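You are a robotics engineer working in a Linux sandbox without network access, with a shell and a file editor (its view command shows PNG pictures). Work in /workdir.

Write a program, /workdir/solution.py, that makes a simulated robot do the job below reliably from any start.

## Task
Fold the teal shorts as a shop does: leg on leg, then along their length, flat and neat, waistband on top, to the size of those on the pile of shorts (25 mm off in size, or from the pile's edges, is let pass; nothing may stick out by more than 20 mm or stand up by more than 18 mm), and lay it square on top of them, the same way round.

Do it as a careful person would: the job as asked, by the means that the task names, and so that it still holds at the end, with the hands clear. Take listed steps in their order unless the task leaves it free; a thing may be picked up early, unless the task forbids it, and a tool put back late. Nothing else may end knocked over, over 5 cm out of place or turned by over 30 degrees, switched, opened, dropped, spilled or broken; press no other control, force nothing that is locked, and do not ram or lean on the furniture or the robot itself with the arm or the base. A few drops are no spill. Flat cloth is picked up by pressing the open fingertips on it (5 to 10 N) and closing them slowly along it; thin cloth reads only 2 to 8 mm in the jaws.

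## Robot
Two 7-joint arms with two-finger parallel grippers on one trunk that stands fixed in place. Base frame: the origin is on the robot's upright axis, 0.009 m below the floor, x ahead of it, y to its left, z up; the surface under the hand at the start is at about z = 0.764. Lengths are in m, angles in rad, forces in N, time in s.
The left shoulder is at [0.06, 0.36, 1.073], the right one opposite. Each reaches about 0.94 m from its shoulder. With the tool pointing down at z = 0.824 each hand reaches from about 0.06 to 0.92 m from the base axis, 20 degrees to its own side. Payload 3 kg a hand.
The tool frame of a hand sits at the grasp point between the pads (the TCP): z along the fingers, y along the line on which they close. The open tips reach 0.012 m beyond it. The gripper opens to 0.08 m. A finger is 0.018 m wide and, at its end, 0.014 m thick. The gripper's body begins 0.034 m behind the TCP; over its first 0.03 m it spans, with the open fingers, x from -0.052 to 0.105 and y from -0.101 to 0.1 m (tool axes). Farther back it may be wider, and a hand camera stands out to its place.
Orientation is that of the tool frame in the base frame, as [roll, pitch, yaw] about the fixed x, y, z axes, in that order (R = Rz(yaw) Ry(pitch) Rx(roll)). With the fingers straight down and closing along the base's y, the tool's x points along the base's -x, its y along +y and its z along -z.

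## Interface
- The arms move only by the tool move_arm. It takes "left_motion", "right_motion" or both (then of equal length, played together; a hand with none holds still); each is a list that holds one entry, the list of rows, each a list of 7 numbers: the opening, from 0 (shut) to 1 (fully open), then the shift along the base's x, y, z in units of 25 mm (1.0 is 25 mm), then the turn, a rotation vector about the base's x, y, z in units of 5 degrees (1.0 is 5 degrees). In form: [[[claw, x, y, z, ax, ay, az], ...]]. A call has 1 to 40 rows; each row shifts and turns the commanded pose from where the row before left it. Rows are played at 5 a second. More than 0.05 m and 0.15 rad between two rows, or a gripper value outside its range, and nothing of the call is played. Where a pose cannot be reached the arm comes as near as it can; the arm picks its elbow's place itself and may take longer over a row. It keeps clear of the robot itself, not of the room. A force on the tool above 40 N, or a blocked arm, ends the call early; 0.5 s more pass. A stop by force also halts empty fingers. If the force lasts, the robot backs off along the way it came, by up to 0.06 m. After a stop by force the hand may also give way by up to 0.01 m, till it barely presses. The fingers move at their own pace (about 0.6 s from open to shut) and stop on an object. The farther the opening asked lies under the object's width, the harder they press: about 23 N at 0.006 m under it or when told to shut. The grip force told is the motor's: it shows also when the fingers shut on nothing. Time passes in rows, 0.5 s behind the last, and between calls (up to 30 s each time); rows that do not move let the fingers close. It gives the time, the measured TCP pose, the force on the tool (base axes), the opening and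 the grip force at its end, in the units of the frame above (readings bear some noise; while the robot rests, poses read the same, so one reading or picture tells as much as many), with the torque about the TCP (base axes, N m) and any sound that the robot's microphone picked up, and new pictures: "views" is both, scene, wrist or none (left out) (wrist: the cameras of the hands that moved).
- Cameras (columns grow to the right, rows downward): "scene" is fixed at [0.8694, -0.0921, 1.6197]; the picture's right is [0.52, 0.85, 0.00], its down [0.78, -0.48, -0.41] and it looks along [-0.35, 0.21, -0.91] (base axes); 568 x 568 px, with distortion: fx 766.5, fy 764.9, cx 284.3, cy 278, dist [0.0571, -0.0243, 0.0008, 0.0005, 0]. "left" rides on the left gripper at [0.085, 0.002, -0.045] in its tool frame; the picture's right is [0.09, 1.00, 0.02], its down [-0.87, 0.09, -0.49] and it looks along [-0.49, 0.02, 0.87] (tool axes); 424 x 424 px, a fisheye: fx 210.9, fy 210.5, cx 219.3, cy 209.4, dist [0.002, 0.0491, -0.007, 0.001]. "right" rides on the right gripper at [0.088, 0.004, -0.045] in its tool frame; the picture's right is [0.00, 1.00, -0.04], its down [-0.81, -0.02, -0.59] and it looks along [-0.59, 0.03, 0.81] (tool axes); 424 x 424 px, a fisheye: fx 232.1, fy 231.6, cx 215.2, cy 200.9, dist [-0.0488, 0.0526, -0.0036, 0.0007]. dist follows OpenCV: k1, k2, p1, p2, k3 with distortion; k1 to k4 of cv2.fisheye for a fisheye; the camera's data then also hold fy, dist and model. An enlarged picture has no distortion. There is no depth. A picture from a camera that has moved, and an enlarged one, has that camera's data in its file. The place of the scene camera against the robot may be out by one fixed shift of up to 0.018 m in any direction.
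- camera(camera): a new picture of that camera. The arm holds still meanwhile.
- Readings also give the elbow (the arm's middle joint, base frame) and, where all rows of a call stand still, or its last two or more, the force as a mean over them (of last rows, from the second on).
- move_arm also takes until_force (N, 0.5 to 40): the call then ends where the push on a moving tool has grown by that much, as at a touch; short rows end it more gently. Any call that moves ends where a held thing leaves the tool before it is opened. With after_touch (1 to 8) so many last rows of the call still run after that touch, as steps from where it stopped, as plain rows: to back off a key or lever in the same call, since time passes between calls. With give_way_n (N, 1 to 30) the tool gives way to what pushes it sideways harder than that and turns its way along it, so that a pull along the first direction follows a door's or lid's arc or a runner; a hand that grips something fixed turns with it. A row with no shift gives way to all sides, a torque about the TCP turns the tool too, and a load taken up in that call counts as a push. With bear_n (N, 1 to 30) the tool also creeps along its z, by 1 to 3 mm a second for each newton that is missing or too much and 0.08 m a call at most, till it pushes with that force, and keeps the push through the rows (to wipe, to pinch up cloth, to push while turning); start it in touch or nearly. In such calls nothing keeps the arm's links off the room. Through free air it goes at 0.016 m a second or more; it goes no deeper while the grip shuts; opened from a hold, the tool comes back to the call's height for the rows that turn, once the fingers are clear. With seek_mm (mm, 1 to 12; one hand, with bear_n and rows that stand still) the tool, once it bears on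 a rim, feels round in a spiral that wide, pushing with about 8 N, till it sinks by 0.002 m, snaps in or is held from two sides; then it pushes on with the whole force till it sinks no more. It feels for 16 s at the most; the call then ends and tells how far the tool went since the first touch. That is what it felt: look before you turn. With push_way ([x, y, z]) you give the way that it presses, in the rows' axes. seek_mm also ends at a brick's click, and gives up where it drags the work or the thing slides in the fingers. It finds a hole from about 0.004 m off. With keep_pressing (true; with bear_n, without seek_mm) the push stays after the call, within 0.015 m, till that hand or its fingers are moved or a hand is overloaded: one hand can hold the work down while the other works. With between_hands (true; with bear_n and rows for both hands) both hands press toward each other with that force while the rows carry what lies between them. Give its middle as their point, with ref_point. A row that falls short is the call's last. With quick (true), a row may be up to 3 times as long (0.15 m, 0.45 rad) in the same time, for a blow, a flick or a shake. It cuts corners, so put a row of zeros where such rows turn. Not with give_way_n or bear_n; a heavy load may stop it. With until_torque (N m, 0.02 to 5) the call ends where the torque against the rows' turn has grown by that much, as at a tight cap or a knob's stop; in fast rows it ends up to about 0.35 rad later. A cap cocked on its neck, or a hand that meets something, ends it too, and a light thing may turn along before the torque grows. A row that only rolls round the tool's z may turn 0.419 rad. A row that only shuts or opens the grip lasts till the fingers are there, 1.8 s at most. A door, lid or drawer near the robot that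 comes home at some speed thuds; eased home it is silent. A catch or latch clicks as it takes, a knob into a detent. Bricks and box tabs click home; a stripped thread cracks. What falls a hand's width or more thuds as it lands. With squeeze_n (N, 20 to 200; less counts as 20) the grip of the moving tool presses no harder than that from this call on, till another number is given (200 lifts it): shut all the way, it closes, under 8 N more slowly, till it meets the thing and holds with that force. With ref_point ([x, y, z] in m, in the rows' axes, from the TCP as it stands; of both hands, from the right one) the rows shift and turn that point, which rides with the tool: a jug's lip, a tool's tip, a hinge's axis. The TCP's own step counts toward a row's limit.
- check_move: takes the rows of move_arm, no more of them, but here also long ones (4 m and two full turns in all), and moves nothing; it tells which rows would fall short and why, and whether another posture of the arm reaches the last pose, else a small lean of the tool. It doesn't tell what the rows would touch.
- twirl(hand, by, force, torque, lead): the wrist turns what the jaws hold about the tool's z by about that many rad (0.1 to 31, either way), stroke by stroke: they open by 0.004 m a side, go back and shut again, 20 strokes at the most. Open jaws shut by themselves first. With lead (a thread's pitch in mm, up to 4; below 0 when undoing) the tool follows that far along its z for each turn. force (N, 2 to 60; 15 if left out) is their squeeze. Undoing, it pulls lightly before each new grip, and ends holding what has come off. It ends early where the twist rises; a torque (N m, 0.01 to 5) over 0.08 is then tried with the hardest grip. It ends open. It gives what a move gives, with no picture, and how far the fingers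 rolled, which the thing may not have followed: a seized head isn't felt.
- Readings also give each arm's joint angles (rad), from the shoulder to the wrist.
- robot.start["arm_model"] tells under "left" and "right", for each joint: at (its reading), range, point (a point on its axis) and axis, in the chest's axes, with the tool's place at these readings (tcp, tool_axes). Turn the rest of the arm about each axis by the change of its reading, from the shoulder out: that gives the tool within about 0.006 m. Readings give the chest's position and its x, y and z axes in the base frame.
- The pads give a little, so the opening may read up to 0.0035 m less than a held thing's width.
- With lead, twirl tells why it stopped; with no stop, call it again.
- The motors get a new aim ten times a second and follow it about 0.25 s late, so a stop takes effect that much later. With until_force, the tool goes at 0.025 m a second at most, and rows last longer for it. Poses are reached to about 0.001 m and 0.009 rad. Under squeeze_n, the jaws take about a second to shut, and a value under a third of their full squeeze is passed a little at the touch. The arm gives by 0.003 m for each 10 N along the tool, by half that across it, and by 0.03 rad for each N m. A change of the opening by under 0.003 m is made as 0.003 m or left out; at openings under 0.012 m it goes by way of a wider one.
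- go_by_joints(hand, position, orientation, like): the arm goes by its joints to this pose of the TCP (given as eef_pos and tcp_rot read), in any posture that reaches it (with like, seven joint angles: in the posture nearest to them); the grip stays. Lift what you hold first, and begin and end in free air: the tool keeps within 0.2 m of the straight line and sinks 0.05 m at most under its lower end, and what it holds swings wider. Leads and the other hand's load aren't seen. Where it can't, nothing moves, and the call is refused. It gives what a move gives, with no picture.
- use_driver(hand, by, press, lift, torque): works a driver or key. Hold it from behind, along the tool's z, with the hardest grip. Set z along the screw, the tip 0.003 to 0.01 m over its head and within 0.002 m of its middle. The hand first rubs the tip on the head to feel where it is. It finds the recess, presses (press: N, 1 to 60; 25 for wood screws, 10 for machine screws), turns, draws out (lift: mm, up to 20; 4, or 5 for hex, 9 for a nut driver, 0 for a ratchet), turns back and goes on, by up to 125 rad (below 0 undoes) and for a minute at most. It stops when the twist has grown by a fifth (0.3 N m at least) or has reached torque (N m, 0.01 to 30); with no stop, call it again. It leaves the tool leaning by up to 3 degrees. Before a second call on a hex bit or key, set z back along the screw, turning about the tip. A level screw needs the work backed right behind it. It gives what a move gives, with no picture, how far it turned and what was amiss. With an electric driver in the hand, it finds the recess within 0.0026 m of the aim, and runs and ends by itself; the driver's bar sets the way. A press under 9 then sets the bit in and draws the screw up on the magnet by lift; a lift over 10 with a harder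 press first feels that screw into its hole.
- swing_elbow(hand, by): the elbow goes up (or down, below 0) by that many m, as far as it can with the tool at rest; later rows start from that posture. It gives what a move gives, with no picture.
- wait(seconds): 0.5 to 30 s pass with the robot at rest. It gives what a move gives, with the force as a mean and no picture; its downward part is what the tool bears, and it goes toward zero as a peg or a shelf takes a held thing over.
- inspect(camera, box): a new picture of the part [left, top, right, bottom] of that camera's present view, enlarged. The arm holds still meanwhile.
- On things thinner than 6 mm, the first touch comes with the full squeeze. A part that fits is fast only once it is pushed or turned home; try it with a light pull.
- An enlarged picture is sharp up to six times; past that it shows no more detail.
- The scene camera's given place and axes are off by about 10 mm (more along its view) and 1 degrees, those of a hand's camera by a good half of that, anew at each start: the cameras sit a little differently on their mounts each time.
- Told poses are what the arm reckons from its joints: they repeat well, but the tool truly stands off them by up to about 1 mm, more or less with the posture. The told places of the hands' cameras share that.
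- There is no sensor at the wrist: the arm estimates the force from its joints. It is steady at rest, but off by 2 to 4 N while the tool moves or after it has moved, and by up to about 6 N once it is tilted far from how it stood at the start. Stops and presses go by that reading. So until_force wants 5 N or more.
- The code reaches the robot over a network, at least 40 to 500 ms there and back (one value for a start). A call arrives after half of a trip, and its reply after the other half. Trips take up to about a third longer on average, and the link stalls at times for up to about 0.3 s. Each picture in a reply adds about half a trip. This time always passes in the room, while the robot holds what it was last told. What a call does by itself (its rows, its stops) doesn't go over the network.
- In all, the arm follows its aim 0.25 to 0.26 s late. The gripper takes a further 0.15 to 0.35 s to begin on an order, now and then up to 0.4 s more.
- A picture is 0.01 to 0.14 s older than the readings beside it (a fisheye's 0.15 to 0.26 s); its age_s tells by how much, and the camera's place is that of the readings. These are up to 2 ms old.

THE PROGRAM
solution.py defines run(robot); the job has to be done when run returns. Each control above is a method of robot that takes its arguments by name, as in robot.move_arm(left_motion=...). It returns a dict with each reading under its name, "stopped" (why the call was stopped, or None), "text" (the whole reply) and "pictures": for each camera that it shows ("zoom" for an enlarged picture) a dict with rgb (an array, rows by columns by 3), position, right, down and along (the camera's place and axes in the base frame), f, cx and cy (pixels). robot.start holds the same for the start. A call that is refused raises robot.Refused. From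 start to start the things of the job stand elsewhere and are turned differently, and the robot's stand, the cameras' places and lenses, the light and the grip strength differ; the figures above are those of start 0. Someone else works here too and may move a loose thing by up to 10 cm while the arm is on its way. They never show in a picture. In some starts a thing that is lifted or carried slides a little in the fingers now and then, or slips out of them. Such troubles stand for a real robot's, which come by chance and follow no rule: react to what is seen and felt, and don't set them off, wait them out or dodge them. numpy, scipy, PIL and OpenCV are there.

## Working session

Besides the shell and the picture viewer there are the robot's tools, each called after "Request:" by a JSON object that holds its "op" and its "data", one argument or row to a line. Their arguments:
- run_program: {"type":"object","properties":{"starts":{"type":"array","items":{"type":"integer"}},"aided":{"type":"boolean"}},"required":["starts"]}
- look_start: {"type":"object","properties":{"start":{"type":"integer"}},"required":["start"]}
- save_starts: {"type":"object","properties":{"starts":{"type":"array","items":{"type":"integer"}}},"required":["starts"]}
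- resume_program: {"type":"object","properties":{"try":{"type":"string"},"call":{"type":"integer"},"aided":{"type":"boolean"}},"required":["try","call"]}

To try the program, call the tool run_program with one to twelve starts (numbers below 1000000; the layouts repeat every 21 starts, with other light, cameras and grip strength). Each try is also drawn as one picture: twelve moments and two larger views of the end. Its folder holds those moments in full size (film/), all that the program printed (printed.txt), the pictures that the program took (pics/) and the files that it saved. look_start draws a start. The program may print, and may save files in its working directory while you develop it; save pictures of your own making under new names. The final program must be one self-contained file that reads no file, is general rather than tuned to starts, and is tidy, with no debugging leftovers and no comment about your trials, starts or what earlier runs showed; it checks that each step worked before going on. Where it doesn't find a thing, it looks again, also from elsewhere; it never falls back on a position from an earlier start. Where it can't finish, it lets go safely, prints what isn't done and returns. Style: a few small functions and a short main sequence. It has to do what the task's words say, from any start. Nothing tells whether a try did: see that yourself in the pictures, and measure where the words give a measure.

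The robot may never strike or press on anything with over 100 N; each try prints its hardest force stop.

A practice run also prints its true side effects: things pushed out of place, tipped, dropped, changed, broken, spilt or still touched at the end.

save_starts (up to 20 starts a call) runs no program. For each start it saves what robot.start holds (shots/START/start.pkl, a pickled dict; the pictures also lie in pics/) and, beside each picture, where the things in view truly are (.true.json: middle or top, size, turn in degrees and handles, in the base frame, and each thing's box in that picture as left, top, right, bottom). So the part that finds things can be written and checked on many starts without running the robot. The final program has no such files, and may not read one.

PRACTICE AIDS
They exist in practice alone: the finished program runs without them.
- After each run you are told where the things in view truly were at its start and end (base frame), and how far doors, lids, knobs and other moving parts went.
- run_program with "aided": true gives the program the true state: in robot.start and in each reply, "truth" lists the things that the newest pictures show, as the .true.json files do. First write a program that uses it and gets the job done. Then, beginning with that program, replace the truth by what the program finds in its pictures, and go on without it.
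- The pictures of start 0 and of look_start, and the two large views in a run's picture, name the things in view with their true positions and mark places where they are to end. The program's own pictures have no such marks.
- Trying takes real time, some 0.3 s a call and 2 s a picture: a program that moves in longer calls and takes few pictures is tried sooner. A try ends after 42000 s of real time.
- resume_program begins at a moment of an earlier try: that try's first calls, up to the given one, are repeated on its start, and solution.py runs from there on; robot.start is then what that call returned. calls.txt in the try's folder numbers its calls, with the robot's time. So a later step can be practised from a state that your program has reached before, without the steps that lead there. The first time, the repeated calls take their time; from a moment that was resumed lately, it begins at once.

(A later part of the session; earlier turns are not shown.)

View /workdir/view/a.jpg

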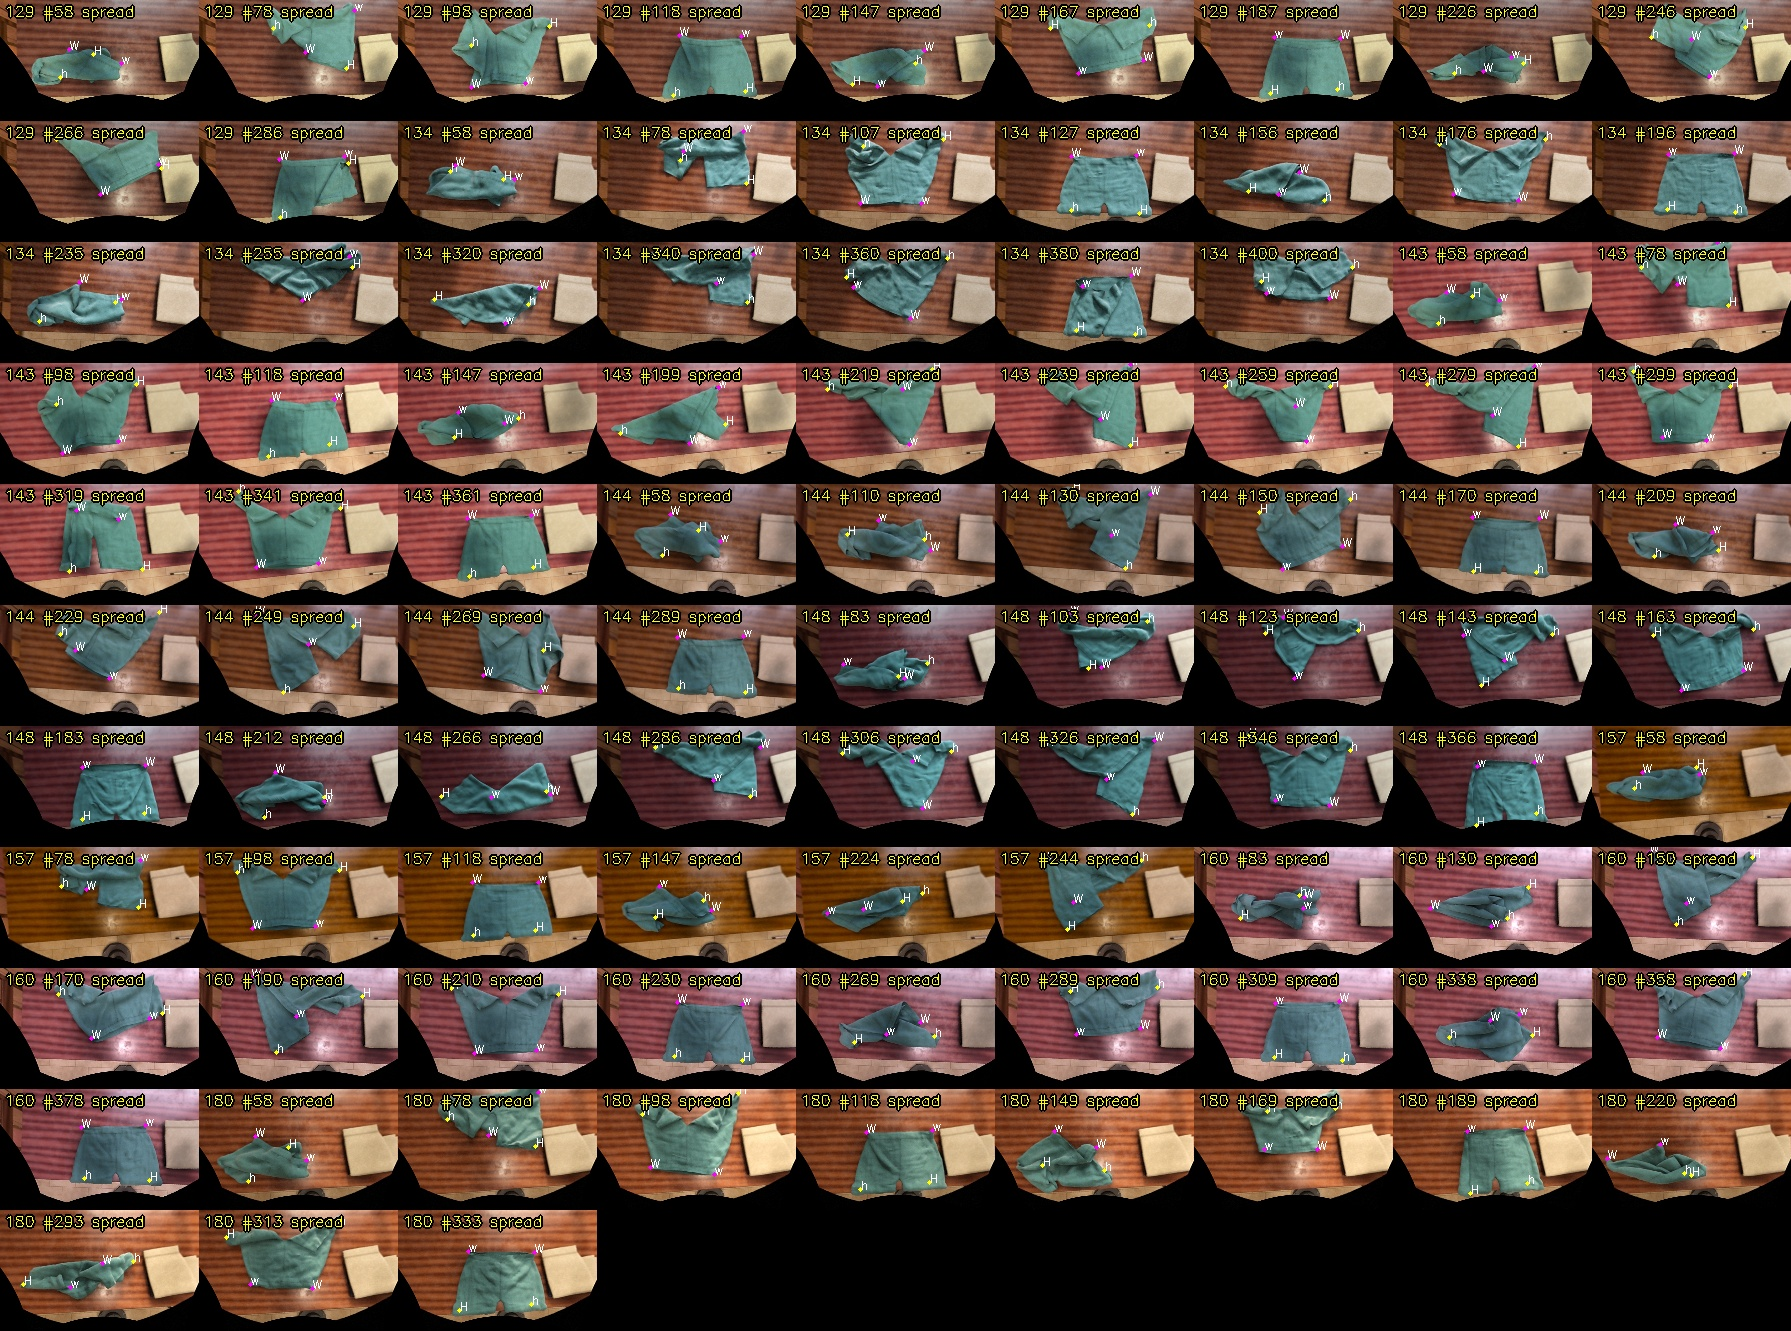

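```bash
cd /workdir && cp src_088/solution.py solution.py && ls && ls runs | tail -20 && diff src_088/c_job.py src/c_job.py; diff src_088/a_head.py src/a_head.py; diff src_088/b_arms.py src/b_arms.py
```

```text
dev
fin.sh
mk.sh
pics
runs
shots
solution.py
src
src_038
src_049
src_056
src_058
src_066
src_072
src_073
src_074
src_075
src_078
src_088
start0
view
089_start172
089_start180
089_start181
089_start182
089_start183
089_start184
089_start185
089_start186
089_start187
089_start188
089_start214
089_start220
090_start129
090_start134
090_start143
090_start144
090_start148
090_start157
090_start160
090_start180
110a111,112
> # Each hand's way to trail the cloth out: to the left of the lane, and height above the table.
> TRAILS = {"left": [(-0.2, 0.68), (0.38, 0.08)], "right": [(0.15, 0.6), (0.1, 0.33), (-0.16, 0.12)]}
227,230c229,230
<     hand = min(arms.holding)
<     y, yaw = lane(arms) + 0.04 * (hand == "left"), -60 * SIDE[hand]
<     x = edge_x(arms, y) + 0.2
<     trail = [((x, y + aside * SIDE[hand]), height) for aside, height in ((-0.15, 0.6), (-0.1, 0.33), (0.16, 0.12))]
---
>     hand, y = min(arms.holding), lane(arms)
>     trail = [((edge_x(arms, y + aside) + 0.18, y + aside), height) for aside, height in TRAILS[hand]]
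235c235
<         arms.move(*[arms.over(hand, spot, height, yaw) for spot, height in [(arms.position(hand), 0.55), *trail]])
---
>         arms.move(*[arms.over(hand, *place, -60 * SIDE[hand]) for place in [(arms.position(hand), 0.55), *trail]])
244c244
<         hand = "right" if spot[1] < 0 or math.dist(spot, shoulder("right")[:2]) < 0.78 else "left"
---
>         hand = "left" if spot[1] > 0 or math.dist(spot, shoulder("left")[:2]) < 0.78 else "right"
255,258c255,256
<     """Bring the shorts to lie drawn out across the lane, by another corner each time."""
<     for towards in np.roll([120, -100, -150, -70], -attempt):
<         if not arms.holding:
<             pick_up(arms, towards)
---
>     """Trail the shorts out, each time by the end that hung lowest, till they lie at full length across the lane."""
>     if arms.holding:
260c258,263
<         if np.ptp(points_of(find_shorts(arms, lane(arms)))[:, 1]) > 0.4:
---
>     for towards in np.roll([-70, -95, -120], -attempt):
>         pick_up(arms, towards)
>         trail_out(arms)
>         cloth = points_of(find_shorts(arms, lane(arms)))
>         print("length", np.ptp(cloth[:, 1]))  # DEV
>         if np.ptp(cloth[:, 1]) > 0.5:
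```

```bash
cd /workdir && cmp solution.py src_088/solution.py && echo same && wc -l solution.py && grep -nE "DEV|open\(|imwrite|truth|pickle" solution.py; python -m py_compile solution.py && echo compiles; for d in runs/088_* runs/089_*; do echo $d $(stat -c %y $d | cut -c12-19) $(wc -l < $d/calls.txt) $(ls $d/pics | wc -l) $(ls -tr --time-style=+%T -l $d/pics | sed -n '2p;$p' | awk '{print $6}'); done; nproc
```

```text
same
947 solution.py
compiles
runs/088_start168 19:25:47 178 72 00:00:00 00:00:00
runs/088_start169 19:23:56 181 74 00:00:00 00:00:00
runs/088_start170 19:22:45 178 72 00:00:00 00:00:00
runs/088_start171 19:22:54 181 74 00:00:00 00:00:00
runs/088_start172 18:17:53 118 00:00:00 00:00:00
runs/088_start173 19:28:05 189 74 00:00:00 00:00:00
runs/088_start174 19:23:45 176 70 00:00:00 00:00:00
runs/088_start175 19:23:15 178 72 00:00:00 00:00:00
runs/088_start176 19:44:20 283 110 00:00:00 00:00:00
runs/088_start177 19:24:12 178 72 00:00:00 00:00:00
runs/088_start178 19:23:56 178 72 00:00:00 00:00:00
runs/088_start179 19:25:21 178 72 00:00:00 00:00:00
runs/089_start172 21:10:49 218 88 00:00:00 00:00:00
runs/089_start180 22:18:07 670 270 00:00:00 00:00:00
runs/089_start181 21:01:47 198 76 00:00:00 00:00:00
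runs/089_start182 21:37:57 387 144 00:00:00 00:00:00
runs/089_start183 20:57:52 185 76 00:00:00 00:00:00
runs/089_start184 20:56:52 181 74 00:00:00 00:00:00
runs/089_start185 20:58:49 178 72 00:00:00 00:00:00
runs/089_start186 21:01:03 189 74 00:00:00 00:00:00
runs/089_start187 20:55:38 178 72 00:00:00 00:00:00
runs/089_start188 20:58:36 178 72 00:00:00 00:00:00
runs/089_start214 20:57:16 178 72 00:00:00 00:00:00
runs/089_start220 20:58:12 178 72 00:00:00 00:00:00
2bash: runs/088_start172/calls.txt: No such file or directory
```

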